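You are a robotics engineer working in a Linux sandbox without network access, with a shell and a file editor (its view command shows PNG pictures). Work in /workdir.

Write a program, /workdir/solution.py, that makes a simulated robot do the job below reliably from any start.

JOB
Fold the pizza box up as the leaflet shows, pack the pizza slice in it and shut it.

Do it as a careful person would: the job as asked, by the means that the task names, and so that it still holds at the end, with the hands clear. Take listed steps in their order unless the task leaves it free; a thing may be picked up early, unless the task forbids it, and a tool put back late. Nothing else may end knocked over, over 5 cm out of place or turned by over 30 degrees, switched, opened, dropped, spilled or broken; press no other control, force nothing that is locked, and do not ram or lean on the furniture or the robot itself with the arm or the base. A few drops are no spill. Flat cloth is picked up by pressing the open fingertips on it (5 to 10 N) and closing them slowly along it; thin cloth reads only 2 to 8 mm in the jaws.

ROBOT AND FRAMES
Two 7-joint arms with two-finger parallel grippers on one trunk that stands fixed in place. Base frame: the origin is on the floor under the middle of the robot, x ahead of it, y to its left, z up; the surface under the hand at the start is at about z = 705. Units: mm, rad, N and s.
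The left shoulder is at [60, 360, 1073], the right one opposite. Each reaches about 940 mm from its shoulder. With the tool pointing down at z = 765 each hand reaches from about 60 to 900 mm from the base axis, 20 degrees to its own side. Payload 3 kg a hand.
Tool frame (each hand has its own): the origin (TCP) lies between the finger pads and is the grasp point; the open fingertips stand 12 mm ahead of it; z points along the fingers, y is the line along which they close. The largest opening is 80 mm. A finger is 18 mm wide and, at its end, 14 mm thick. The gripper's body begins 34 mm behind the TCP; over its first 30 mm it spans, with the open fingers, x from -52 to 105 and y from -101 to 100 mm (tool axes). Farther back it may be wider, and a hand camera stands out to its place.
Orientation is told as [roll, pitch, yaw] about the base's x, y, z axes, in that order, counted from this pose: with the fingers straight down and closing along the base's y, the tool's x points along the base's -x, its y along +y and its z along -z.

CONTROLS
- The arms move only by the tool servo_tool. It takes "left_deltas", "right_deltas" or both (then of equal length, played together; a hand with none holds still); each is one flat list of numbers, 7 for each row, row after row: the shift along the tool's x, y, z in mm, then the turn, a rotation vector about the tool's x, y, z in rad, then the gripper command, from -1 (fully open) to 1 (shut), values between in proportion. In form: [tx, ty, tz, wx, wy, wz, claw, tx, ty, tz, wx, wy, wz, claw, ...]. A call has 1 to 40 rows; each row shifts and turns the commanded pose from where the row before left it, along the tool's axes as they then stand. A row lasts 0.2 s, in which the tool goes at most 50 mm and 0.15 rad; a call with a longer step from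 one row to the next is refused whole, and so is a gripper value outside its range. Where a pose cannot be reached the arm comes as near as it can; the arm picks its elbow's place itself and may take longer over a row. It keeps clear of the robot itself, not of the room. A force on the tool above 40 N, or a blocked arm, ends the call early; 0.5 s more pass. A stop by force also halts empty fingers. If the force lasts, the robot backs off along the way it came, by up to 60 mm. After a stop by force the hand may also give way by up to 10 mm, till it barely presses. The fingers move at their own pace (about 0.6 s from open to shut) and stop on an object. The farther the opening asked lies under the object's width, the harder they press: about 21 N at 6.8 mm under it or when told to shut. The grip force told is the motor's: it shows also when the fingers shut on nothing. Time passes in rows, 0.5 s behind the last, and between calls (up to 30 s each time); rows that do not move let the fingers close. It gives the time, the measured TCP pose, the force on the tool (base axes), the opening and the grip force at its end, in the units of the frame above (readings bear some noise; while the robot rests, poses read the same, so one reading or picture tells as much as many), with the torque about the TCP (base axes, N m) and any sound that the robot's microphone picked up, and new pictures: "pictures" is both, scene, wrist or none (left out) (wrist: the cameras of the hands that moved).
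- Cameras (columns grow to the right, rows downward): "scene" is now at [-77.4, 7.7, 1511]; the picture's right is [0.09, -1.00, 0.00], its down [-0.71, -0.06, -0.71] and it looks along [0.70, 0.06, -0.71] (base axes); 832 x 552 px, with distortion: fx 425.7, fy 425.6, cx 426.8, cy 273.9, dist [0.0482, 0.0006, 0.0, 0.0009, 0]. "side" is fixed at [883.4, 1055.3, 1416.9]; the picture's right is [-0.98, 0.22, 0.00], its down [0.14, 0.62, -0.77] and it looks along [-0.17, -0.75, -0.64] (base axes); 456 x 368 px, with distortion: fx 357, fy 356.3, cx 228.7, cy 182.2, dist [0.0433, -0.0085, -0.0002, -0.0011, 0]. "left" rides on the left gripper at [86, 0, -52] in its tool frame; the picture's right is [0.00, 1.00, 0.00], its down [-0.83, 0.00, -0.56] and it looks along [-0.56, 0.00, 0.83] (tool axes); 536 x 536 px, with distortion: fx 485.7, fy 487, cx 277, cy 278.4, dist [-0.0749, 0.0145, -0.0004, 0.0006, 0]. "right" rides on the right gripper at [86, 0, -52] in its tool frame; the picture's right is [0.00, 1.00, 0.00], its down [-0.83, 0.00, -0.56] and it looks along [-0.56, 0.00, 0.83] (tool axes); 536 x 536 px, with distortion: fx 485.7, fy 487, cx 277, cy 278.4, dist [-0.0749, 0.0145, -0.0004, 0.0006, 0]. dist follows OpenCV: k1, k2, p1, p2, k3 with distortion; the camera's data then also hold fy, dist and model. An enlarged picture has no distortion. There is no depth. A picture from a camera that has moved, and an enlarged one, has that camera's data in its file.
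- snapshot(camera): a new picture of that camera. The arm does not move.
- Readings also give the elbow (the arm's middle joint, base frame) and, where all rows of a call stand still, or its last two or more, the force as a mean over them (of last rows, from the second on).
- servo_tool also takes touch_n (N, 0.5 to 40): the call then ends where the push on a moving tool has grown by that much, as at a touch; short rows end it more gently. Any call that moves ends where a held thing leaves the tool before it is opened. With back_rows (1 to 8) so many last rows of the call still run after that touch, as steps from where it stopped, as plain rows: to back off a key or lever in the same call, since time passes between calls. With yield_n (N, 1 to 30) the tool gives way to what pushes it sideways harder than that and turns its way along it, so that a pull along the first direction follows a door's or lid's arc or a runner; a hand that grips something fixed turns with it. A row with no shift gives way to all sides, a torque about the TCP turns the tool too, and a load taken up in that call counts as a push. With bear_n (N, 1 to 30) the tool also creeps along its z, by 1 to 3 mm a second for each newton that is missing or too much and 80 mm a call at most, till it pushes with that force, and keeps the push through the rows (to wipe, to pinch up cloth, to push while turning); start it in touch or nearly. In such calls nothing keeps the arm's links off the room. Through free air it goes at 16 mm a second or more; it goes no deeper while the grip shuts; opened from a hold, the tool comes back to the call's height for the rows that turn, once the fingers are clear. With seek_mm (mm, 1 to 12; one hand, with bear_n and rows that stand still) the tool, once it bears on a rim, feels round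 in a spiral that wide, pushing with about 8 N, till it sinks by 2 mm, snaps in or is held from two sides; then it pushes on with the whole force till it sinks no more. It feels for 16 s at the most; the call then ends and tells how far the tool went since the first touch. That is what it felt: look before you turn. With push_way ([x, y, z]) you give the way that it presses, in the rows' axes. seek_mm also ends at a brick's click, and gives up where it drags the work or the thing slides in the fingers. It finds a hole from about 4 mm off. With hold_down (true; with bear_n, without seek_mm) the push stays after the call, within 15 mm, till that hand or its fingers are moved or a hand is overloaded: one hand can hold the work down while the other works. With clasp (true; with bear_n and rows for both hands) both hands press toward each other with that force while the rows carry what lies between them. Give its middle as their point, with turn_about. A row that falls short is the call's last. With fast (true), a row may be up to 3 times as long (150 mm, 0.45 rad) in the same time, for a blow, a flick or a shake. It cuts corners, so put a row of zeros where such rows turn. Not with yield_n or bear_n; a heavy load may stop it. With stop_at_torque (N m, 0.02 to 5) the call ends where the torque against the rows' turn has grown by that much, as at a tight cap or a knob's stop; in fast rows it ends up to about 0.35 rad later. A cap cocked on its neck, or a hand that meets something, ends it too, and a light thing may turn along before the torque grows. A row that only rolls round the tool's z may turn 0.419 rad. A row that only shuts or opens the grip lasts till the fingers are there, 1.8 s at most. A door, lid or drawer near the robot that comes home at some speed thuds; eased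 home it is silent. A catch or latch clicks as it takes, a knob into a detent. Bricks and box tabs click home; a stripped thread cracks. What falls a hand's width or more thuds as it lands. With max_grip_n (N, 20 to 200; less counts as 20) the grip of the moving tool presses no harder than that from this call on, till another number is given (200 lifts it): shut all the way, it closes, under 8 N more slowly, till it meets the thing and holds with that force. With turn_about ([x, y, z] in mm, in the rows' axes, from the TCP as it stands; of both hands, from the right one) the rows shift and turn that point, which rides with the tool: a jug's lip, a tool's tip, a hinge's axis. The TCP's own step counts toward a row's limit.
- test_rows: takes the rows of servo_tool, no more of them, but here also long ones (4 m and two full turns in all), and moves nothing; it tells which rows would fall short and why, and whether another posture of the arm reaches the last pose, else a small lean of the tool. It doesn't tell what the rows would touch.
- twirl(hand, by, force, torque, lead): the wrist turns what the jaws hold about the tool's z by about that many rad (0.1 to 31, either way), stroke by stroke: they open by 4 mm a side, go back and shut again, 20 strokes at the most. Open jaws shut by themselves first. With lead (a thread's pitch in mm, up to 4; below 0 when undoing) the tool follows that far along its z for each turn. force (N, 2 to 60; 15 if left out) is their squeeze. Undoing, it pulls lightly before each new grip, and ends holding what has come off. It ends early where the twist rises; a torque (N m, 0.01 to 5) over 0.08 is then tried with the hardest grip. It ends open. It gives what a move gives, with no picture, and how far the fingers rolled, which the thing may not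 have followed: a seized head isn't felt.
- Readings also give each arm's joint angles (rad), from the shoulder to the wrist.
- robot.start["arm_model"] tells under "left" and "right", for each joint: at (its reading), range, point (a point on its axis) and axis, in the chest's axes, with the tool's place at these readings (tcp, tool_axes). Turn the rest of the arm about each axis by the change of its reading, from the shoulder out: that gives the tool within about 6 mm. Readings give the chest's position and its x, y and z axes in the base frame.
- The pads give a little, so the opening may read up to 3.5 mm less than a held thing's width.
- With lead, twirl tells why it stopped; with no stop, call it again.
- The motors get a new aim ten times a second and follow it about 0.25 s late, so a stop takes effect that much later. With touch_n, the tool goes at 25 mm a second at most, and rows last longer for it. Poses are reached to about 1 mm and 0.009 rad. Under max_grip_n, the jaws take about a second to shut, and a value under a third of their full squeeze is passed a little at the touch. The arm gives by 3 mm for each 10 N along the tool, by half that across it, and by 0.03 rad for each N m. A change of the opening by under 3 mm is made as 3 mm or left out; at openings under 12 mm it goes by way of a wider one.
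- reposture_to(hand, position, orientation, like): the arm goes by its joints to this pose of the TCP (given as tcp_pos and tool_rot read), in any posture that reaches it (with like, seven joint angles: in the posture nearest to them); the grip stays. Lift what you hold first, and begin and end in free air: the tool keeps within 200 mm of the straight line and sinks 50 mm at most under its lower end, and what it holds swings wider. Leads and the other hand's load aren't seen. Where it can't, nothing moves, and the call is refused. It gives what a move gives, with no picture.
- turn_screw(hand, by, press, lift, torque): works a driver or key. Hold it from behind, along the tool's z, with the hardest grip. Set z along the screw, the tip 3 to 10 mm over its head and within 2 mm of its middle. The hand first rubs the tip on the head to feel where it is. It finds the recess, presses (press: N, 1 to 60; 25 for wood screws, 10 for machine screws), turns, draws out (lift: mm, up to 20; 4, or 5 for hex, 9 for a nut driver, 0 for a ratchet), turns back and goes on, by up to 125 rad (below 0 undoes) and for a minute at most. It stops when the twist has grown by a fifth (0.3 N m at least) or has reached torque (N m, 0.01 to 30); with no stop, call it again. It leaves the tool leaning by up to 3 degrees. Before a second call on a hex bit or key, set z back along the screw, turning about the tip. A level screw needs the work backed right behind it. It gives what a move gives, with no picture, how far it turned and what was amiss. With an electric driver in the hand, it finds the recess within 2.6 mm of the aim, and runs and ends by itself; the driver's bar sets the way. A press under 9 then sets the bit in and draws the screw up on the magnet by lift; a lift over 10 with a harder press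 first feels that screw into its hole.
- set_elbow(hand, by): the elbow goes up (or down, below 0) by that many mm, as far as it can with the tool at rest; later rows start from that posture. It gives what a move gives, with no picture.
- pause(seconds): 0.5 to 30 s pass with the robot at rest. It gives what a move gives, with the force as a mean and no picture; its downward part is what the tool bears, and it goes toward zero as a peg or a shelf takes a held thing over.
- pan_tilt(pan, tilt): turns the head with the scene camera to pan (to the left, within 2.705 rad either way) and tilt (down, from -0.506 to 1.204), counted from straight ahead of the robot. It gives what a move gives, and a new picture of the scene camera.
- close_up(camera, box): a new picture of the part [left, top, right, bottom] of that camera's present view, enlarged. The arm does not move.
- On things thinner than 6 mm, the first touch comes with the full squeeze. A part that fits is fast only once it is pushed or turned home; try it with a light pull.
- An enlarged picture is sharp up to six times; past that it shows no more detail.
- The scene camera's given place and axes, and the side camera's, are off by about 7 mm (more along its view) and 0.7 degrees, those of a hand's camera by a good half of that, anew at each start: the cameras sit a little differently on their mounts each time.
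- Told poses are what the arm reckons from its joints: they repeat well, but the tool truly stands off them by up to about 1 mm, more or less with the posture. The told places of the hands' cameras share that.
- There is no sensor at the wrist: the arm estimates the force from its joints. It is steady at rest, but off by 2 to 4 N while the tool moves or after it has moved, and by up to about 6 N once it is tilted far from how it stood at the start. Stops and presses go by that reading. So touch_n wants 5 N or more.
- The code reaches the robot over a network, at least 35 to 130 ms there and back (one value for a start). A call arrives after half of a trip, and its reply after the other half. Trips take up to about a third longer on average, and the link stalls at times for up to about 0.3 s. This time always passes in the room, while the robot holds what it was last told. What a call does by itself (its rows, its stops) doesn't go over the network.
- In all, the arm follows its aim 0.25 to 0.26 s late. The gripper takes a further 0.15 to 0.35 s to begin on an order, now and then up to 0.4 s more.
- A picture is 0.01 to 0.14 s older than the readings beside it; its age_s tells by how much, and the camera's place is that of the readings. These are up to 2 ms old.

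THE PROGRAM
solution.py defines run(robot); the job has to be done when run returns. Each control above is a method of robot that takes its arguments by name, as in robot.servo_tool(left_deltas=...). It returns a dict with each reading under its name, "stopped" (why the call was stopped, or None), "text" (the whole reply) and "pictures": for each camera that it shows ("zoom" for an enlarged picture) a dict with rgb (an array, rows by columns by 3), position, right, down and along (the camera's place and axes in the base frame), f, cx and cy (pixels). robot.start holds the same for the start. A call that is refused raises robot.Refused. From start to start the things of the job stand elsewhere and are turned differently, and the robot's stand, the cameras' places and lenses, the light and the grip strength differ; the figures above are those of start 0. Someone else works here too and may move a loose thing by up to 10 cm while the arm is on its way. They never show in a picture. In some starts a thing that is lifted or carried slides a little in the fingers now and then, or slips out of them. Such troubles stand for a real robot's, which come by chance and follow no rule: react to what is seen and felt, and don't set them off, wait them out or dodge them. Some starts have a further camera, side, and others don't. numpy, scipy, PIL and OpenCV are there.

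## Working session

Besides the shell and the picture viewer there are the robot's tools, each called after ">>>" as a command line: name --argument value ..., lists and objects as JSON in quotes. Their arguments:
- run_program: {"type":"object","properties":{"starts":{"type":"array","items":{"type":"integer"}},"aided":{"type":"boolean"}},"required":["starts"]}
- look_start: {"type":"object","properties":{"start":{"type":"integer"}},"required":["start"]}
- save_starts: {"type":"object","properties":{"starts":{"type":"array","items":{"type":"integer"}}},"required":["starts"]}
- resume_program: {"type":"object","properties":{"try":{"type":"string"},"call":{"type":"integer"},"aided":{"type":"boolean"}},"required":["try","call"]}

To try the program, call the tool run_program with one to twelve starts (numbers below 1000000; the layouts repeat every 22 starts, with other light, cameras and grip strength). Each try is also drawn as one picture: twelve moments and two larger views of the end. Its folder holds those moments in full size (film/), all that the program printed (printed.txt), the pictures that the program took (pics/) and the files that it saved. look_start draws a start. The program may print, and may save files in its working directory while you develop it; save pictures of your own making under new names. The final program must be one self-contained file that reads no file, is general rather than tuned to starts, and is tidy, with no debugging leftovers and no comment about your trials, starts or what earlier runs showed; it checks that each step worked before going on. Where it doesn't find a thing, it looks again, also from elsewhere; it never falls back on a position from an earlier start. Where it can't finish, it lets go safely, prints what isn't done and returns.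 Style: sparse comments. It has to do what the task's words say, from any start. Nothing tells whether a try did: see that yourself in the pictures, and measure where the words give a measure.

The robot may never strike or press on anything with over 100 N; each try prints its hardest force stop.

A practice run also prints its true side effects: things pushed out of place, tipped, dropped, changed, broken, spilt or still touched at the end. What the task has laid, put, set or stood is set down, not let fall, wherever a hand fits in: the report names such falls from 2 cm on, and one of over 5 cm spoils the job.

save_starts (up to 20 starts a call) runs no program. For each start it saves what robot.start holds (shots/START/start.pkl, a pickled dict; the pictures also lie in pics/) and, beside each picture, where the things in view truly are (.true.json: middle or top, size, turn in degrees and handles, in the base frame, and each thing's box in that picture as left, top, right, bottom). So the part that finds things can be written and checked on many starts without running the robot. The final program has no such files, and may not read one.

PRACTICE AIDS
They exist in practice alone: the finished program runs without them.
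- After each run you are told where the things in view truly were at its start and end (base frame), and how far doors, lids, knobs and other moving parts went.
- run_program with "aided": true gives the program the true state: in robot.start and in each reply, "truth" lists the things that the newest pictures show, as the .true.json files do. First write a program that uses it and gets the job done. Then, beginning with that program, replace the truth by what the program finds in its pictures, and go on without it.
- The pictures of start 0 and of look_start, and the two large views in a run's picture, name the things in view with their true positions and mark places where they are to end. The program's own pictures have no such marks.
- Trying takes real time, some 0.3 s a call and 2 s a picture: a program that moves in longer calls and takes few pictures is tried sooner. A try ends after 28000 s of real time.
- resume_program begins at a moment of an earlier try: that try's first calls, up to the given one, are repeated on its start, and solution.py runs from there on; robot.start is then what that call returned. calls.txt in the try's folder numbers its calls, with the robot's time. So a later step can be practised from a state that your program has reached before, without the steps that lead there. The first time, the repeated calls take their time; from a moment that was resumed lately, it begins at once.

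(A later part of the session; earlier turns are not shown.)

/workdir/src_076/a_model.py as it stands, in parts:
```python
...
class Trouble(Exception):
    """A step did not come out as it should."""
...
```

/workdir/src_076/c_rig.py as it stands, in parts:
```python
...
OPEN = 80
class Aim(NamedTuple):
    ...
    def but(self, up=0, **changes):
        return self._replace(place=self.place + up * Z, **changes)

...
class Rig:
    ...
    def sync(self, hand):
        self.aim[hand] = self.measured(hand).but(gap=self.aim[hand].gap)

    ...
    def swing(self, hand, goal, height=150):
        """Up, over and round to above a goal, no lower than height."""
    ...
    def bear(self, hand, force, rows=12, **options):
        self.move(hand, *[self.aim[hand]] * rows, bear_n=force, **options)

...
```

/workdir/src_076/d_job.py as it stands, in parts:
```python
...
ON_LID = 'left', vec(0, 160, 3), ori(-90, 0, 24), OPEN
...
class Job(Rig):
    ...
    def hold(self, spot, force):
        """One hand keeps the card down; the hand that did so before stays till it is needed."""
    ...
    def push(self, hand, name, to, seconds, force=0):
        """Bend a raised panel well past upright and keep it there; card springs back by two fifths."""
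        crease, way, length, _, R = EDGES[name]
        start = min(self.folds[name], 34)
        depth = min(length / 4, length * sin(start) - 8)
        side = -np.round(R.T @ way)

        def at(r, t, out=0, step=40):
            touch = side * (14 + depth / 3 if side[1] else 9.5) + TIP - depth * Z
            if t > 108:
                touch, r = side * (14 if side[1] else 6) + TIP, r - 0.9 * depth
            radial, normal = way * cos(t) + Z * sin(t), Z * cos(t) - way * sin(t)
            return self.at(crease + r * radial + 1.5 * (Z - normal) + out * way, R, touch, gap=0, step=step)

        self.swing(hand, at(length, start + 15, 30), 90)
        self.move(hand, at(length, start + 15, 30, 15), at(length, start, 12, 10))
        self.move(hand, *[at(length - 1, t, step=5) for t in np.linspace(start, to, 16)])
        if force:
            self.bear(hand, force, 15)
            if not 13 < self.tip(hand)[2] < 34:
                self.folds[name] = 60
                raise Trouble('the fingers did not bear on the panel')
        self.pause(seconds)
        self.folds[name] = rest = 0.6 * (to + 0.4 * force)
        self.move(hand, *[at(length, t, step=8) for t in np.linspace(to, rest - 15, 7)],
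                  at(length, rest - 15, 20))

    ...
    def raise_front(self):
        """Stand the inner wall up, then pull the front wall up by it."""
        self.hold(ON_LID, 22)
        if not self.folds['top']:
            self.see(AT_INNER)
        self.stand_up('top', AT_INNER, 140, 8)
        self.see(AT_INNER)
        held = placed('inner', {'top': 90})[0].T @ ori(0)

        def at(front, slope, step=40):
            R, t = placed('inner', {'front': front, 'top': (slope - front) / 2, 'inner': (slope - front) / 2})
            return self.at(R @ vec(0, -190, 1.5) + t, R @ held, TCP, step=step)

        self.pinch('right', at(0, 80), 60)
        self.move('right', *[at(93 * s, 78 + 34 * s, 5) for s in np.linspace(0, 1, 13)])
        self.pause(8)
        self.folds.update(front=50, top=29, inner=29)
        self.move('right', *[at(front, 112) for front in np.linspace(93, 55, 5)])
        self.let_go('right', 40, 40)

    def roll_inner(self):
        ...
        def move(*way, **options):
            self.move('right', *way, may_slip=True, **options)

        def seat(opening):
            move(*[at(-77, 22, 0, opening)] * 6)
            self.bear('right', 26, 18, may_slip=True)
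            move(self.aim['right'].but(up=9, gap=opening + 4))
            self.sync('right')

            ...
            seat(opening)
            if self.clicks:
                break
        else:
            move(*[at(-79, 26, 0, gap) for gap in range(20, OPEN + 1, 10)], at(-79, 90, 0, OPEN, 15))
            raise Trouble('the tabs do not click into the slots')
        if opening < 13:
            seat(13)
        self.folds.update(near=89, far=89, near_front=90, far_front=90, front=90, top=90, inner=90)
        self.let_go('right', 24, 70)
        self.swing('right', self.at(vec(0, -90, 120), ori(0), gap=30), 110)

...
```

```bash
cd /workdir; for r in runs/075_start*; do echo -n "${r#runs/} "; dev/tr ${r#runs/} 9 10 | awk 'NR>=17 && NR<=20{printf "[%s F%s g%s] ",substr($3,1,2),$8,$10}'; grep -B14 "^STEP 9" $r/trace.txt | grep SEE | tail -1; done; dev/tr 075_start230 9 10 | tail -14 | cut -c1-150;  dev/tr 075_start168 9 10 | tail -22 | cut -c1-150
```

```text
075_start10 [ri F-2.2,0.2,4.4 g20.4] [ri F-2.0,-2.0,3.7 g13.9] [ri F-0.6,-2.8,5.7 g9.5] [se F0.7,-1.7,0.9 g13.3]   SEE  (-0.7,-0.1,-0.3 q0.9)
075_start13 [ri F-2.7,1.9,-0.1 g8.8] [se F-0.5,4.2,0.3 g13.3] [be F-8.4,-2.6,25.7 g12.7] [se F-2.9,2.6,9.5 g16.9]   SEE  (-1.2,-1.0,-0.2 q0.9)
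075_start168 [ri F-1.7,-5.5,5.0 g8.8] [se F0.6,4.1,-1.1 g13.5] [be F-9.2,-5.1,25.4 g14.8] [se F-3.4,-0.6,10.2 g17.8]   SEE  (-1.2,0.8,-0.4 q0.9)
075_start212 [ri F-0.3,8.4,1.6 g19.6] [ri F-0.7,5.0,6.1 g13.4] [ri F1.1,4.1,2.5 g9.5] [se F0.7,2.3,-0.5 g13.7]   SEE  (-2.6,-0.9,-0.1 q0.9)
075_start213 [ri F-2.1,0.0,0.1 g8.7] [se F0.8,5.2,-1.0 g13.3] [be F-8.8,-2.7,27.3 g12.9] [se F-2.0,3.5,11.2 g17.1]   SEE  (-1.0,-1.4,0.2 q0.9)
075_start214 [ri F-1.2,2.5,4.9 g16.0] [ri F1.0,4.4,1.3 g9.6] [se F0.4,-0.1,-0.4 g13.6] [be F-6.0,-5.2,26.0 g13.6]   SEE  (-1.6,-1.1,0.3 q0.9)
075_start216 [ri F-2.8,-1.2,-1.5 g8.8] [se F-0.8,3.6,-2.0 g13.2] [be F-10.7,-3.2,26.1 g12.8] [se F-3.8,1.0,9.9 g17.0]   SEE  (-1.9,-0.0,-0.1 q0.9)
075_start218 [ri F-2.1,7.3,1.9 g19.2] [ri F-1.8,3.7,4.7 g11.6] [ri F-1.5,6.5,2.8 g9.4] [se F-1.1,1.7,-0.1 g13.6]   SEE  (-1.2,-1.0,-0.1 q0.9)
075_start219 [ri F1.0,4.0,4.2 g18.7] [ri F4.9,1.9,-1.0 g9.4] [fr F4.8,0.8,-1.2 g23.4] [fr F0.1,-1.2,-1.8 g79.6]   SEE  (-0.1,0.6,-0.5 q0.9)
075_start230 [ri F-0.9,6.4,1.2 g21.6] [ri F-3.6,0.8,3.8 g17.0] [ri F-1.5,3.2,3.9 g12.2] [ri F-0.3,1.5,3.6 g9.5]   SEE  (-1.3,0.1,-0.3 q0.9)
075_start56 [ri F-2.2,5.5,1.3 g20.1] [ri F-1.6,1.0,4.9 g10.5] [ri F-0.9,4.8,0.4 g9.4] [se F-0.7,-0.1,-1.4 g13.4]   SEE  (-0.8,-0.7,0.3 q0.9)
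075_start8 [ri F-1.8,8.9,3.7 g20.7] [ri F-2.0,6.7,6.3 g15.6] [ri F-3.5,6.4,7.8 g12.3] [ri F-3.0,3.8,5.3 g9.5]   SEE  (-1.9,-1.4,-0.3 q0.9)
170 435.7 ri<g r tip -0.5,-60.9,24.5 F -0.2,2.4,3.7 g 29.7 1.0N inner=52 
171 437.0 ri<g r tip -0.3,-62.4,22.2 F -0.9,2.9,2.6 g 27.3 1.3N inner=57 
172 438.4 ri<g r tip -0.3,-63.5,21.3 F -1.1,4.1,1.7 g 25.1 1.9N inner=61 
173 439.7 ri<g r tip -0.4,-64.1,21.4 F 0.5,5.8,1.3 g 23.5 5.2N inner=63 near_front=90 
174 441.0 ri<g r tip -0.4,-65.1,21.7 F 0.9,9.5,0.1 g 22.7 12.9N inner=65 top=96 
175 442.5 ri<g r tip -0.4,-65.3,22.0 F -0.9,6.4,1.2 g 21.6 19.0N inner=69 top=93 
176 445.9 ri<g r tip -0.2,-67.8,23.2 F -3.6,0.8,3.8 g 17.0 13.8N inner=89 top=79 
177 449.4 ri<g r tip -0.1,-69.9,23.5 F -1.5,3.2,3.9 g 12.2 18.6N inner=105 top=70 
178 453.3 ri<g r tip -0.1,-71.7,22.0 F -0.3,1.5,3.6 g 9.5 21.1N inner=100 top=80 !heard: click, click
179 455.2 seat<ri r tip 0.3,-71.3,20.3 F 0.7,-1.4,0.5 g 13.5 0.1N 
180 459.4 bear<seat r tip 0.5,-69.4,15.6 F -3.3,-5.3,22.6 g 13.5 0.1N inner=90 top=90 
181 460.7 seat<ri r tip 0.3,-70.1,15.6 F -1.5,-0.7,5.9 g 17.6 0.0N 
182 463.3 let_go<ri r tip 0.7,-70.7,83.0 F -1.1,1.2,-1.6 g 24.6 0.0N 
STEP 10
172 440.2 ri<g r tip -0.5,-62.2,26.1 F 0.8,5.2,2.7 g 29.2 3.9N top=22 
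173 442.2 ri<g r tip -0.5,-63.1,24.5 F 1.8,3.9,0.2 g 26.8 3.1N inner=127 top=27 !stopped in row 1 (right hand): the held thing left the tool; the comm
174 443.4 ri<g r tip -0.4,-64.3,23.7 F -1.9,0.6,5.7 g 24.7 6.1N top=30 
175 445.4 ri<g r tip -0.1,-65.9,23.3 F 0.5,3.0,0.0 g 21.6 3.7N inner=124 top=37 !stopped in row 1 (right hand): the held thing left the tool; the comm
176 447.0 ri<g r tip -0.3,-67.2,23.0 F -1.1,0.1,2.8 g 18.5 3.0N top=42 !stopped in row 1 (right hand): the held thing left the tool; the commanded pos
177 448.6 ri<g r tip 0.2,-71.8,22.6 F -1.7,-5.5,5.0 g 8.8 35.7N top=57 
178 450.3 seat<ri r tip -0.3,-69.9,21.1 F 0.6,4.1,-1.1 g 13.5 2.1N inner=122 top=51 
179 454.5 bear<seat r tip 0.3,-69.1,18.8 F -9.2,-5.1,25.4 g 14.8 6.2N inner=110 top=62 
180 455.8 seat<ri r tip 0.3,-69.0,18.9 F -3.4,-0.6,10.2 g 17.8 0.3N 
181 457.2 ri<g r tip 0.4,-71.5,18.8 F -2.5,-3.9,5.0 g 9.0 36.5N inner=117 
182 459.0 seat<ri r tip 0.2,-71.9,19.0 F -1.8,3.6,3.3 g 10.4 0.9N inner=119 
183 463.2 bear<seat r tip 0.9,-71.4,17.6 F -6.9,-4.4,25.6 g 9.2 36.0N inner=107 top=73 far=88 
184 464.5 seat<ri r tip 0.7,-71.8,17.7 F -0.7,2.5,7.9 g 14.2 0.0N 
185 465.9 ri<g r tip 0.2,-71.9,17.8 F 2.1,3.1,0.0 g 9.2 36.2N 
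186 467.6 seat<ri r tip -1.5,-72.9,18.2 F -0.1,4.2,-0.6 g 10.6 1.2N inner=110 top=70 
187 471.8 bear<seat r tip -0.6,-71.1,16.3 F -8.6,-3.8,26.7 g 11.0 3.2N inner=94 top=86 near=89 !heard: click, click
188 473.1 seat<ri r tip -0.9,-71.5,16.4 F -3.7,1.0,10.1 g 14.9 0.1N 
189 474.9 seat<ri r tip 0.2,-72.5,17.4 F 1.4,1.9,0.1 g 12.1 0.6N 
190 479.1 bear<seat r tip 1.0,-70.5,15.8 F -7.1,-6.7,27.4 g 12.1 0.0N inner=92 top=89 
191 480.4 seat<ri r tip 0.7,-70.4,16.0 F 0.0,0.6,9.5 g 16.9 0.0N 
192 482.8 let_go<ri r tip -0.0,-71.9,80.9 F -0.4,2.4,-0.2 g 23.9 0.1N 
STEP 10
```

```bash
cd /workdir; python3 - <<'E'
p='src/d_job.py'; s=open(p).read()
s=s.replace("""        self.swing(hand, at(length, start + 15, 30), 90)
        self.move(hand, at(length, start + 15, 30, 15)""","""        self.swing(hand, at(length, start + 15, 30), 90)
        self.sync(hand)
        self.move(hand, at(length, start + 15, 30, 15)""")
a=s.index("        def seat(opening):"); b=s.index("        self.folds.update(near=89, far=89")
s=s[:a]+'''        def seat(v, opening):
            """The palm bears on the ridge between the fingers."""
            move(*[at(v, 22, 0, opening)] * 6)
            self.bear('right', 26, 18, may_slip=True)
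            move(self.aim['right'].but(up=9, gap=opening + 4))
            self.sync('right')

        self.swing('right', at(-180, 110, 40, 45), 130)
        move(at(-166, 58, 40, 45, 20), max_grip_n=200)
        for v, z, lean in ((-123.5, 41, 42), (-99.5, 43, 46), (-78.5, 45, 46), (-78, 52, 20), (-78, 55, 0)):
            move(at(v, z, lean, 45, 5))
        for z, gap in zip((46, 38, 32, 28, 25, 23, 22, 22, 22), range(42, 17, -3)):
            move(at(wall, z, 0, gap, 3))
        for opening in (13, 10, 10.6, 9.5, 10, 10.3):
            move(*[at(wall, 22, 0, min(self.gap('right') - 3, 18)).but(gap=0)] * 4)
            for _ in range(5):  # rocking walks the tabs over the floor
                gap = self.gap('right')
                if gap < 10 or self.clicks:
                    break
                move(*[at(wall, 22, lean, max(gap - 2 - i / 3, 9.4)).but(gap=0)
                       for i, lean in enumerate((2, 4, 6, 8, 10, 12, 12, 12, 9, 6, 3, 0, 0, 0))])
            if not self.clicks:
                seat(wall - 1, opening)
            if self.clicks:
                break
        else:
            move(*[at(wall - 3, 26, 0, gap) for gap in range(20, OPEN + 1, 10)], at(wall - 3, 90, 0, OPEN, 15))
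            raise Trouble('the tabs do not click into the slots')
        seat(wall - 4, 20)
'''+s[b:]
s=s.replace("""        self.hold(ON_LID, 22)

        def at(v, z, lean, gap, step=40):""","""        self.hold(ON_LID, 22)
        wall = -77.5  # where the outer finger backs the front wall

        def at(v, z, lean, gap, step=40):""")
open(p,'w').write(s)
E
diff src_076/d_job.py src/d_job.py | grep -c '^[<>]'; (cat src/dbg.py; echo "OPT.update(fix=False,trace=(8,9),last=10)") > src/t.py; src/mk t
```

```text
25
```

>>> run_program --starts '[233,234,235,239,242,222,13,168,219,230]' --aided true

```text
start 233: the program ran to its end; ended at 501 s after 209 calls; force stops 0; side effects: slice box lid is still touched; picture: runs/083_start233/film.png
truly, at the start (base frame, mm): pizza box middle [589.0, 66.0, 706.0], turned 26.0 degrees; pizza slice middle [584.0, -278.0, 726.0], turned -76.0 degrees; pizza box inside top [588.0, 67.0, 708.0], turned 26.0 degrees; pizza box back wall middle [543.0, 159.0, 706.0], turned to -0.0 degrees (shut 90.0, open 0.0); pizza box lid middle [500.0, 247.0, 706.0], turned to 0.0 degrees (shut 90.0, open 0.0); pizza box left back ear middle [450.0, 109.0, 706.0], turned to 0.0 degrees (shut 90.0, open 0.0); pizza box left lid wing middle [414.0, 209.0, 706.0], turned to 0.0 degrees (shut 90.0, open 0.0); pizza box right lid wing middle [583.0, 292.0, 706.0], turned to 0.0 degrees (shut 90.0, open 0.0); pizza box right back ear middle [640.0, 202.0, 706.0], turned to 0.0 degrees (shut 90.0, open 0.0); pizza plate middle [588.0, -276.0, 714.0], turned -76.0 degrees; pizza box lid flap middle [458.0, 332.0, 706.0], turned to 0.0 degrees (shut 90.0, open 0.0); pizza box left side middle [494.0, 19.0, 706.0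], turned to -0.0 degrees (shut 90.0, open 0.0); pizza box right side middle [684.0, 113.0, 706.0], turned to -0.0 degrees (shut 90.0, open 0.0); coffee mill crank middle [740.0, -637.0, 903.0], turned to 0.0 degrees (shut 0.0, open 360.0); pizza box front wall middle [635.0, -27.0, 706.0], turned to -0.0 degrees (shut 90.0, open 0.0); coffee mill middle [740.0, -570.0, 788.0], turned -90.0 degrees
truly, at the end (base frame, mm): pizza box middle [560.0, 76.0, 707.0], turned 5.0 degrees; pizza slice middle [584.0, -278.0, 726.0], turned -76.0 degrees; pizza box inside top [560.0, 78.0, 708.0], turned 5.0 degrees; pizza box back wall middle [551.0, 179.0, 706.0], turned to -0.0 degrees (shut 90.0, open 0.0); pizza box lid middle [543.0, 277.0, 706.0], turned to 0.0 degrees (shut 90.0, open 0.0); pizza box right back ear middle [601.0, 152.0, 736.0], turned to 86.7 degrees (shut 90.0, open 0.0); pizza box left back ear middle [506.0, 144.0, 736.0], turned to 87.2 degrees (shut 90.0, open 0.0); pizza box right lid wing middle [636.0, 289.0, 707.0], turned to 0.1 degrees (shut 90.0, open 0.0); pizza box left lid wing middle [448.0, 273.0, 707.0], turned to 0.1 degrees (shut 90.0, open 0.0); pizza box lid flap middle [535.0, 371.0, 707.0], turned to 0.0 degrees (shut 90.0, open 0.0); pizza box right side middle [637.0, 82.0, 736.0], turned to 89.2 degrees (shut 90.0, open 0.0); pizza box left side middle [483.0, 69.0, 736.0], turned to 89.2 degrees (shut 90.0, open 0.0); pizza box inner wall middle [566.0, 9.0, 737.0], turned to 93.1 degrees (shut 90.0, open 0.0); pizza box front wall middle [566.0, 2.0, 736.0], turned to 89.5 degrees (shut 90.0, open 0.0); pizza box wall top middle [566.0, 5.0, 766.0], turned to 86.2 degrees (shut 90.0, open 0.0); pizza box right front ear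 middle [613.0, 9.0, 736.0], turned to 89.6 degrees (shut 90.0, open 0.0)
truly, parts that move: pizza box back wall turns from 90 (shut) to 0 (open) degrees: -0 at the start, -2.1 to 0.9 on the way, -0 at the end; pizza box lid turns from 90 (shut) to 0 (open) degrees: 0 at the start, 0 to 1.5 on the way, 0 at the end; pizza box left back ear turns from 90 (shut) to 0 (open) degrees: 0 at the start, -27.8 to 147.6 on the way, 87.2 at the end; pizza box left lid wing turns from 90 (shut) to 0 (open) degrees: 0 at the start, 0 to 0.1 on the way, 0.1 at the end; pizza box right lid wing turns from 90 (shut) to 0 (open) degrees: 0 at the start, 0 to 0.1 on the way, 0.1 at the end; pizza box right back ear turns from 90 (shut) to 0 (open) degrees: 0 at the start, -28 to 147.1 on the way, 86.7 at the end; pizza box lid flap turns from 90 (shut) to 0 (open) degrees: 0 at the start, 0 to 0 on the way, 0 at the end; pizza box left side turns from 90 (shut) to 0 (open) degrees: -0 at the start, -0 to 148.3 on the way, 89.2 at the end
[0] edge 379 plate [ 586. -279.] [588.0, -276.0, 714.0] [1] cal 0.4,1.5,0.0 at [531. 186.   1.] W(0.0,1.6,-0.1) [2] near=34/33 (-0.1,1.3,0.4 q1.0)  (-0.1,1.6,-0.0 q1.0) [3] far=34/35 (-0.0,1.7,-0.3 q1.0)  (-0.1,1.3,-0.1 q0.9) [4] [5] [6] [7] [8]  (-0.6,0.3,0.4 q1.0) top=34/35 (-1.1,-0.6,0.2 q1.0)  (-0.8,0.2,-0.1 q0.9) [9] [10]  (0.5,1.8,0.1 q1.0) W(0.2,1.6,0.1)  (0.4,1.8,0.1 q1.0)  (0.4,3.1,0.1 q1.0) W(0.0,3.0,0.1) The box is folded, packed and shut.

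start 234: the program ran to its end; ended at 557 s after 257 calls; force stops 0; side effects: slice box lid is still touched; picture: runs/083_start234/film.png
truly, at the start (base frame, mm): pizza box middle [577.0, 104.0, 706.0], turned 28.0 degrees; pizza slice middle [599.0, -220.0, 726.0], turned -93.0 degrees; pizza box inside top [577.0, 105.0, 708.0], turned 28.0 degrees; pizza plate middle [604.0, -220.0, 714.0], turned -93.0 degrees; pizza box lid middle [484.0, 283.0, 706.0], turned to 0.0 degrees (shut 90.0, open 0.0); pizza box left lid wing middle [399.0, 242.0, 706.0], turned to 0.0 degrees (shut 90.0, open 0.0); pizza box back wall middle [529.0, 196.0, 706.0], turned to -0.0 degrees (shut 90.0, open 0.0); pizza box left back ear middle [437.0, 143.0, 706.0], turned to 0.0 degrees (shut 90.0, open 0.0); pizza box lid flap middle [440.0, 366.0, 706.0], turned to -0.0 degrees (shut 90.0, open 0.0); pizza box right lid wing middle [565.0, 330.0, 706.0], turned to 0.0 degrees (shut 90.0, open 0.0); pizza box inner wall middle [656.0, -46.0, 706.0], turned to -0.0 degrees (shut 90.0, open 0.0); pizza box right back ear middle [625.0, 242.0, 706.0], turned to 0.0 degrees (shut 90.0, open 0.0); pizza box left front ear middle [530.0, -34.0, 706.0], turned to -0.0 degrees (shut 90.0, open 0.0); pizza box wall top middle [641.0, -17.0, 706.0], turned to -0.0 degrees (shut 90.0, open 0.0); pizza box left side middle [483.0, 55.0, 706.0], turned to -0.0 degrees (shut 90.0, open 0.0); coffee mill crank middle [740.0, -587.0, 903.0], turned to 0.0 degrees (shut 0.0, open 360.0)
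truly, at the end (base frame, mm): pizza box middle [562.0, 77.0, 707.0], turned 4.0 degrees; pizza box inside top [562.0, 79.0, 708.0], turned 4.0 degrees; pizza box back wall middle [554.0, 181.0, 706.0], turned to -0.0 degrees (shut 90.0, open 0.0); pizza box lid middle [546.0, 279.0, 706.0], turned to 0.0 degrees (shut 90.0, open 0.0); pizza box right back ear middle [604.0, 153.0, 736.0], turned to 86.7 degrees (shut 90.0, open 0.0); pizza box left back ear middle [509.0, 145.0, 736.0], turned to 87.6 degrees (shut 90.0, open 0.0); pizza box right lid wing middle [640.0, 290.0, 707.0], turned to 0.1 degrees (shut 90.0, open 0.0); pizza box left lid wing middle [452.0, 275.0, 707.0], turned to 0.1 degrees (shut 90.0, open 0.0); pizza box lid flap middle [539.0, 372.0, 707.0], turned to 0.0 degrees (shut 90.0, open 0.0); pizza box left side middle [486.0, 71.0, 736.0], turned to 89.7 degrees (shut 90.0, open 0.0); pizza box inner wall middle [567.0, 10.0, 736.0], turned to 88.3 degrees (shut 90.0, open 0.0); pizza box front wall middle [568.0, 3.0, 736.0], turned to 89.5 degrees (shut 90.0, open 0.0); pizza box wall top middle [568.0, 6.0, 765.0], turned to 91.0 degrees (shut 90.0, open 0.0); pizza box left front ear middle [520.0, 3.0, 736.0], turned to 89.6 degrees (shut 90.0, open 0.0); pizza box leaflet middle [947.0, 409.0, 838.0], turned -83.0 degrees; weight plate middle [569.0, 158.0, 288.0], turned 0.0 degrees
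truly, parts that move: pizza box lid turns from 90 (shut) to 0 (open) degrees: 0 at the start, 0 to 2.4 on the way, 0 at the end; pizza box left lid wing turns from 90 (shut) to 0 (open) degrees: 0 at the start, 0 to 0.1 on the way, 0.1 at the end; pizza box back wall turns from 90 (shut) to 0 (open) degrees: -0 at the start, -3.3 to 0.8 on the way, -0 at the end; pizza box left back ear turns from 90 (shut) to 0 (open) degrees: 0 at the start, -27.8 to 148.2 on the way, 87.6 at the end; pizza box lid flap turns from 90 (shut) to 0 (open) degrees: -0 at the start, -0 to -0 on the way, 0 at the end; pizza box right lid wing turns from 90 (shut) to 0 (open) degrees: 0 at the start, 0 to 0.1 on the way, 0.1 at the end; pizza box inner wall turns from 90 (shut) to 0 (open) degrees: -0 at the start, -1.9 to 108.5 on the way, 88.3 at the end; pizza box right back ear turns from 90 (shut) to 0 (open) degrees: 0 at the start, -28.1 to 147.2 on the way, 86.7 at the end
[0] edge 377 plate [ 596. -217.] [604.0, -220.0, 714.0] [1] cal -0.7,0.5,0.1 at [522. 188.   1.] W(-0.8,1.4,0.1) [2] near=-0/0 (-1.0,1.1,-0.0 q1.0)   the panel has stayed at -0 degrees
near=-0/0 (-0.9,1.3,0.0 q1.0) [2] near=34/35 (-1.5,1.4,0.3 q1.0)  (-1.1,0.5,0.0 q1.0) [3] far=34/35 (-0.2,0.9,-0.5 q0.9)  (-1.4,0.9,0.1 q0.9) [4] [5] [6] [7] [8]  (-2.1,0.0,0.3 q1.0) top=34/32 (-2.1,-1.1,0.3 q1.0)  (-2.1,-0.7,-0.0 q0.9) [9] [10]  (-1.0,0.9,0.0 q1.0) W(-0.9,1.0,0.1)  (-0.8,1.2,0.1 q1.0)  (-0.8,2.4,0.1 q1.0) W(-0.7,2.4,0.1) The box is folded, packed and shut.

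start 235: the program ran to its end; ended at 490 s after 206 calls; force stops 0; side effects: slice box lid is still touched; picture: runs/083_start235/film.png
truly, at the start (base frame, mm): pizza box middle [619.0, 116.0, 706.0], turned -6.0 degrees; pizza slice middle [610.0, -229.0, 726.0], turned -107.0 degrees; pizza box inside top [619.0, 118.0, 708.0], turned -6.0 degrees; pizza plate middle [614.0, -231.0, 714.0], turned -107.0 degrees; pizza box lid middle [640.0, 317.0, 706.0], turned to 0.0 degrees (shut 90.0, open 0.0); pizza box left lid wing middle [547.0, 331.0, 706.0], turned to 0.0 degrees (shut 90.0, open 0.0); pizza box back wall middle [630.0, 219.0, 706.0], turned to -0.0 degrees (shut 90.0, open 0.0); pizza box left back ear middle [524.0, 227.0, 706.0], turned to 0.0 degrees (shut 90.0, open 0.0); pizza box lid flap middle [651.0, 410.0, 706.0], turned to 0.0 degrees (shut 90.0, open 0.0); pizza box inner wall middle [600.0, -52.0, 706.0], turned to -0.0 degrees (shut 90.0, open 0.0); pizza box right lid wing middle [734.0, 310.0, 706.0], turned to 0.0 degrees (shut 90.0, open 0.0); pizza box right back ear middle [735.0, 204.0, 706.0], turned to 0.0 degrees (shut 90.0, open 0.0); pizza box wall top middle [604.0, -20.0, 706.0], turned to -0.0 degrees (shut 90.0, open 0.0); pizza box left side middle [513.0, 128.0, 706.0], turned to -0.0 degrees (shut 90.0, open 0.0); pizza box front wall middle [607.0, 13.0, 706.0], turned to -0.0 degrees (shut 90.0, open 0.0); pizza box right side middle [724.0, 105.0, 706.0], turned to -0.0 degrees (shut 90.0, open 0.0)
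truly, at the end (base frame, mm): pizza box middle [561.0, 77.0, 707.0], turned 5.0 degrees; pizza box inside top [561.0, 78.0, 708.0], turned 5.0 degrees; pizza box back wall middle [552.0, 180.0, 706.0], turned to -0.1 degrees (shut 90.0, open 0.0); pizza box lid middle [544.0, 278.0, 706.0], turned to 0.1 degrees (shut 90.0, open 0.0); pizza box left back ear middle [508.0, 144.0, 736.0], turned to 87.3 degrees (shut 90.0, open 0.0); pizza box right lid wing middle [638.0, 289.0, 707.0], turned to 0.1 degrees (shut 90.0, open 0.0); pizza box left lid wing middle [450.0, 274.0, 707.0], turned to 0.1 degrees (shut 90.0, open 0.0); pizza box lid flap middle [536.0, 371.0, 707.0], turned to 0.0 degrees (shut 90.0, open 0.0); pizza box right side middle [637.0, 83.0, 736.0], turned to 89.7 degrees (shut 90.0, open 0.0); pizza box left side middle [484.0, 70.0, 736.0], turned to 89.7 degrees (shut 90.0, open 0.0); pizza box inner wall middle [566.0, 10.0, 736.0], turned to 88.1 degrees (shut 90.0, open 0.0); pizza box front wall middle [567.0, 2.0, 736.0], turned to 89.5 degrees (shut 90.0, open 0.0); pizza box wall top middle [567.0, 6.0, 765.0], turned to 91.2 degrees (shut 90.0, open 0.0); pizza box left front ear middle [519.0, 2.0, 736.0], turned to 89.6 degrees (shut 90.0, open 0.0); pizza box leaflet middle [934.0, 415.0, 838.0], turned -82.0 degrees; weight plate middle [569.0, 158.0, 288.0], turned 0.0 degrees
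truly, parts that move: pizza box lid turns from 90 (shut) to 0 (open) degrees: 0 at the start, 0 to 2.9 on the way, 0.1 at the end; pizza box left lid wing turns from 90 (shut) to 0 (open) degrees: 0 at the start, 0 to 0.1 on the way, 0.1 at the end; pizza box back wall turns from 90 (shut) to 0 (open) degrees: -0 at the start, -4 to 1.3 on the way, -0.1 at the end; pizza box left back ear turns from 90 (shut) to 0 (open) degrees: 0 at the start, -27.8 to 147.9 on the way, 87.3 at the end; pizza box lid flap turns from 90 (shut) to 0 (open) degrees: 0 at the start, 0 to 0 on the way, 0 at the end; pizza box inner wall turns from 90 (shut) to 0 (open) degrees: -0 at the start, -2.9 to 108.5 on the way, 88.1 at the end; pizza box right lid wing turns from 90 (shut) to 0 (open) degrees: 0 at the start, 0 to 0.1 on the way, 0.1 at the end; pizza box right back ear turns from 90 (shut) to 0 (open) degrees: 0 at the start, -27.8 to 146.4 on the way, 86.4 at the end
[0] edge 374 plate [ 610. -235.] [614.0, -231.0, 714.0] [1] cal 0.1,1.2,0.3 at [529. 188.  -0.] W(-0.2,1.3,0.2) [2] near=34/34 (-0.2,2.3,0.4 q1.0)  (-0.2,1.7,-0.0 q1.0) [3] far=34/36 (0.2,2.0,-0.2 q1.0)  (-0.5,2.5,0.1 q0.9) [4] [5] [6] [7] [8]  (-2.1,-1.9,0.5 q1.0) top=34/32 (-2.1,-2.6,0.2 q1.0)  (-2.5,-1.8,0.1 q0.9) [9] [10]  (-0.2,1.5,0.3 q1.0) W(-0.3,2.3,0.1)  (0.2,1.4,0.1 q0.9)  (0.5,4.2,0.3 q1.0) W(-0.0,3.3,0.2) The box is folded, packed and shut.

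start 239: the program ran to its end; ended at 515 s after 221 calls; force stops 0; side effects: slice box lid is still touched; picture: runs/083_start239/film.png
truly, at the start (base frame, mm): pizza box middle [677.0, 107.0, 706.0], turned 20.0 degrees; pizza slice middle [624.0, -216.0, 726.0], turned -103.0 degrees; pizza box inside top [676.0, 109.0, 708.0], turned 20.0 degrees; pizza plate middle [629.0, -217.0, 714.0], turned -103.0 degrees; pizza box back wall middle [641.0, 205.0, 706.0], turned to -0.0 degrees (shut 90.0, open 0.0); pizza box lid middle [607.0, 297.0, 706.0], turned to 0.0 degrees (shut 90.0, open 0.0); pizza box left back ear middle [543.0, 165.0, 706.0], turned to 0.0 degrees (shut 90.0, open 0.0); pizza box left lid wing middle [517.0, 268.0, 706.0], turned to 0.0 degrees (shut 90.0, open 0.0); pizza box right back ear middle [742.0, 238.0, 706.0], turned to 0.0 degrees (shut 90.0, open 0.0); pizza box right lid wing middle [694.0, 333.0, 706.0], turned to 0.0 degrees (shut 90.0, open 0.0); pizza box left side middle [577.0, 71.0, 706.0], turned to -0.0 degrees (shut 90.0, open 0.0); pizza box lid flap middle [575.0, 385.0, 706.0], turned to 0.0 degrees (shut 90.0, open 0.0); pizza box left front ear middle [612.0, -23.0, 706.0], turned to -0.0 degrees (shut 90.0, open 0.0); pizza box right side middle [776.0, 144.0, 706.0], turned to -0.0 degrees (shut 90.0, open 0.0); pizza box front wall middle [712.0, 10.0, 706.0], turned to -0.0 degrees (shut 90.0, open 0.0); pizza box inner wall middle [735.0, -52.0, 706.0], turned to -0.0 degrees (shut 90.0, open 0.0)
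truly, at the end (base frame, mm): pizza box middle [586.0, 77.0, 707.0], turned 5.0 degrees; pizza slice middle [624.0, -216.0, 726.0], turned -103.0 degrees; pizza box inside top [586.0, 79.0, 708.0], turned 5.0 degrees; pizza box back wall middle [577.0, 180.0, 706.0], turned to -0.0 degrees (shut 90.0, open 0.0); pizza box lid middle [569.0, 278.0, 706.0], turned to 0.0 degrees (shut 90.0, open 0.0); pizza box left back ear middle [533.0, 145.0, 736.0], turned to 87.5 degrees (shut 90.0, open 0.0); pizza box right back ear middle [628.0, 153.0, 736.0], turned to 86.7 degrees (shut 90.0, open 0.0); pizza box left lid wing middle [475.0, 274.0, 707.0], turned to 0.1 degrees (shut 90.0, open 0.0); pizza box right lid wing middle [663.0, 290.0, 707.0], turned to 0.1 degrees (shut 90.0, open 0.0); pizza box lid flap middle [561.0, 372.0, 707.0], turned to 0.1 degrees (shut 90.0, open 0.0); pizza box left side middle [510.0, 70.0, 736.0], turned to 89.2 degrees (shut 90.0, open 0.0); pizza box right side middle [663.0, 83.0, 736.0], turned to 89.2 degrees (shut 90.0, open 0.0); pizza box inner wall middle [592.0, 10.0, 737.0], turned to 93.7 degrees (shut 90.0, open 0.0); pizza box front wall middle [593.0, 3.0, 736.0], turned to 89.5 degrees (shut 90.0, open 0.0); pizza box wall top middle [592.0, 6.0, 766.0], turned to 85.6 degrees (shut 90.0, open 0.0); pizza box left front ear middle [545.0, 2.0, 736.0], turned to 89.6 degrees (shut 90.0, open 0.0)
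truly, parts that move: pizza box back wall turns from 90 (shut) to 0 (open) degrees: -0 at the start, -1.7 to 0.9 on the way, -0 at the end; pizza box lid turns from 90 (shut) to 0 (open) degrees: 0 at the start, 0 to 1.2 on the way, 0 at the end; pizza box left back ear turns from 90 (shut) to 0 (open) degrees: 0 at the start, -29.3 to 148.1 on the way, 87.5 at the end; pizza box left lid wing turns from 90 (shut) to 0 (open) degrees: 0 at the start, 0 to 0.1 on the way, 0.1 at the end; pizza box right back ear turns from 90 (shut) to 0 (open) degrees: 0 at the start, -28.2 to 146.7 on the way, 86.7 at the end; pizza box right lid wing turns from 90 (shut) to 0 (open) degrees: 0 at the start, 0 to 0.1 on the way, 0.1 at the end; pizza box left side turns from 90 (shut) to 0 (open) degrees: -0 at the start, -0.1 to 148.8 on the way, 89.2 at the end; pizza box lid flap turns from 90 (shut) to 0 (open) degrees: 0 at the start, 0 to 0.2 on the way, 0.1 at the end
[0] edge 433 plate [ 626. -221.] [629.0, -217.0, 714.0] [1] cal -0.6,1.2,0.1 at [556. 173.   0.] W(-0.8,0.8,-0.0) [2] near=34/36 (-0.6,1.1,-0.0 q0.9)  (-0.8,1.0,-0.1 q0.9) [3] far=34/36 (0.0,0.9,-0.5 q0.9)  (-0.9,1.1,-0.1 q0.9) [4] [5] [6] [7] [8]  (-1.4,1.7,0.1 q1.0) top=34/35 (-1.5,1.3,-0.1 q1.0)  (-1.8,1.0,-0.3 q0.9) [9] [10]  (-0.8,0.6,-0.1 q0.9) W(-0.6,0.9,-0.2)  (-0.3,0.4,-0.1 q0.9)  (-0.7,2.5,-0.2 q0.9) W(-0.8,2.4,-0.1) The box is folded, packed and shut.

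start 242: the program ran to its end; ended at 503 s after 215 calls; force stops 0; side effects: slice box lid is still touched; picture: runs/083_start242/film.png
truly, at the start (base frame, mm): pizza box middle [685.0, 222.0, 706.0], turned 1.0 degrees; pizza slice middle [682.0, -125.0, 726.0], turned -88.0 degrees; pizza box inside top [685.0, 224.0, 708.0], turned 1.0 degrees; pizza box left back ear middle [578.0, 321.0, 706.0], turned to 0.0 degrees (shut 90.0, open 0.0); pizza plate middle [687.0, -125.0, 714.0], turned -88.0 degrees; pizza box left lid wing middle [588.0, 426.0, 706.0], turned to 0.0 degrees (shut 90.0, open 0.0); pizza box left side middle [579.0, 221.0, 706.0], turned to -0.0 degrees (shut 90.0, open 0.0); pizza box back wall middle [684.0, 326.0, 706.0], turned to -0.0 degrees (shut 90.0, open 0.0); pizza box lid middle [682.0, 424.0, 706.0], turned to 0.0 degrees (shut 90.0, open 0.0); pizza box inner wall middle [688.0, 53.0, 706.0], turned to -0.0 degrees (shut 90.0, open 0.0); pizza box lid flap middle [681.0, 518.0, 706.0], turned to 0.0 degrees (shut 90.0, open 0.0); pizza box left front ear middle [581.0, 120.0, 706.0], turned to -0.0 degrees (shut 90.0, open 0.0); pizza box wall top middle [687.0, 85.0, 706.0], turned to -0.0 degrees (shut 90.0, open 0.0); pizza box right lid wing middle [776.0, 429.0, 706.0], turned to 0.0 degrees (shut 90.0, open 0.0); pizza box right back ear middle [790.0, 324.0, 706.0], turned to 0.0 degrees (shut 90.0, open 0.0); pizza box front wall middle [687.0, 118.0, 706.0], turned to -0.0 degrees (shut 90.0, open 0.0)
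truly, at the end (base frame, mm): pizza box middle [601.0, 91.0, 707.0], turned 5.0 degrees; pizza slice middle [682.0, -125.0, 726.0], turned -88.0 degrees; pizza box inside top [601.0, 93.0, 708.0], turned 5.0 degrees; pizza box back wall middle [593.0, 195.0, 706.0], turned to -0.0 degrees (shut 90.0, open 0.0); pizza box lid middle [584.0, 293.0, 706.0], turned to 0.0 degrees (shut 90.0, open 0.0); pizza box right back ear middle [642.0, 167.0, 736.0], turned to 86.5 degrees (shut 90.0, open 0.0); pizza box left back ear middle [548.0, 159.0, 736.0], turned to 87.1 degrees (shut 90.0, open 0.0); pizza box right lid wing middle [678.0, 304.0, 707.0], turned to 0.1 degrees (shut 90.0, open 0.0); pizza box left lid wing middle [490.0, 288.0, 707.0], turned to 0.1 degrees (shut 90.0, open 0.0); pizza box lid flap middle [577.0, 386.0, 707.0], turned to 0.0 degrees (shut 90.0, open 0.0); pizza box right side middle [678.0, 98.0, 736.0], turned to 89.4 degrees (shut 90.0, open 0.0); pizza box left side middle [525.0, 85.0, 736.0], turned to 89.6 degrees (shut 90.0, open 0.0); pizza box inner wall middle [607.0, 24.0, 736.0], turned to 88.2 degrees (shut 90.0, open 0.0); pizza box front wall middle [607.0, 17.0, 736.0], turned to 89.5 degrees (shut 90.0, open 0.0); pizza box wall top middle [607.0, 20.0, 765.0], turned to 91.1 degrees (shut 90.0, open 0.0); pizza box right front ear middle [654.0, 24.0, 736.0], turned to 89.6 degrees (shut 90.0, open 0.0)
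truly, parts that move: pizza box left back ear turns from 90 (shut) to 0 (open) degrees: 0 at the start, -29.8 to 147.4 on the way, 87.1 at the end; pizza box left lid wing turns from 90 (shut) to 0 (open) degrees: 0 at the start, 0 to 0.1 on the way, 0.1 at the end; pizza box left side turns from 90 (shut) to 0 (open) degrees: -0 at the start, -1 to 148.9 on the way, 89.6 at the end; pizza box back wall turns from 90 (shut) to 0 (open) degrees: -0 at the start, -4 to 0.8 on the way, -0 at the end; pizza box lid turns from 90 (shut) to 0 (open) degrees: 0 at the start, 0 to 2.9 on the way, 0 at the end; pizza box inner wall turns from 90 (shut) to 0 (open) degrees: -0 at the start, -2.3 to 110.1 on the way, 88.2 at the end; pizza box lid flap turns from 90 (shut) to 0 (open) degrees: 0 at the start, 0 to 0 on the way, 0 at the end; pizza box left front ear turns from 90 (shut) to 0 (open) degrees: -0 at the start, -29.4 to 144.3 on the way, 89.6 at the end
[0] edge 478 plate [ 681. -129.] [687.0, -125.0, 714.0] [1] cal -0.5,1.1,0.1 at [574. 186.  -2.] W(-1.0,1.2,0.1) [2] near=34/36 (-1.0,1.6,0.3 q1.0)  (-1.0,1.7,-0.0 q0.9) [3] far=34/35 (-1.3,3.1,0.0 q1.0)  (-1.4,1.5,0.2 q0.9) [4] [5] [6] [7] [8]  (-2.1,-0.2,0.3 q1.0) top=34/32 (-2.0,-0.9,0.1 q1.0)  (-2.5,-0.8,0.1 q0.9) [9] [10]  (-0.2,1.4,0.2 q1.0) W(-0.1,1.1,0.2)  (1.0,1.4,0.2 q1.0)  (0.2,4.0,0.1 q1.0) W(-0.4,3.0,-0.0) The box is folded, packed and shut.

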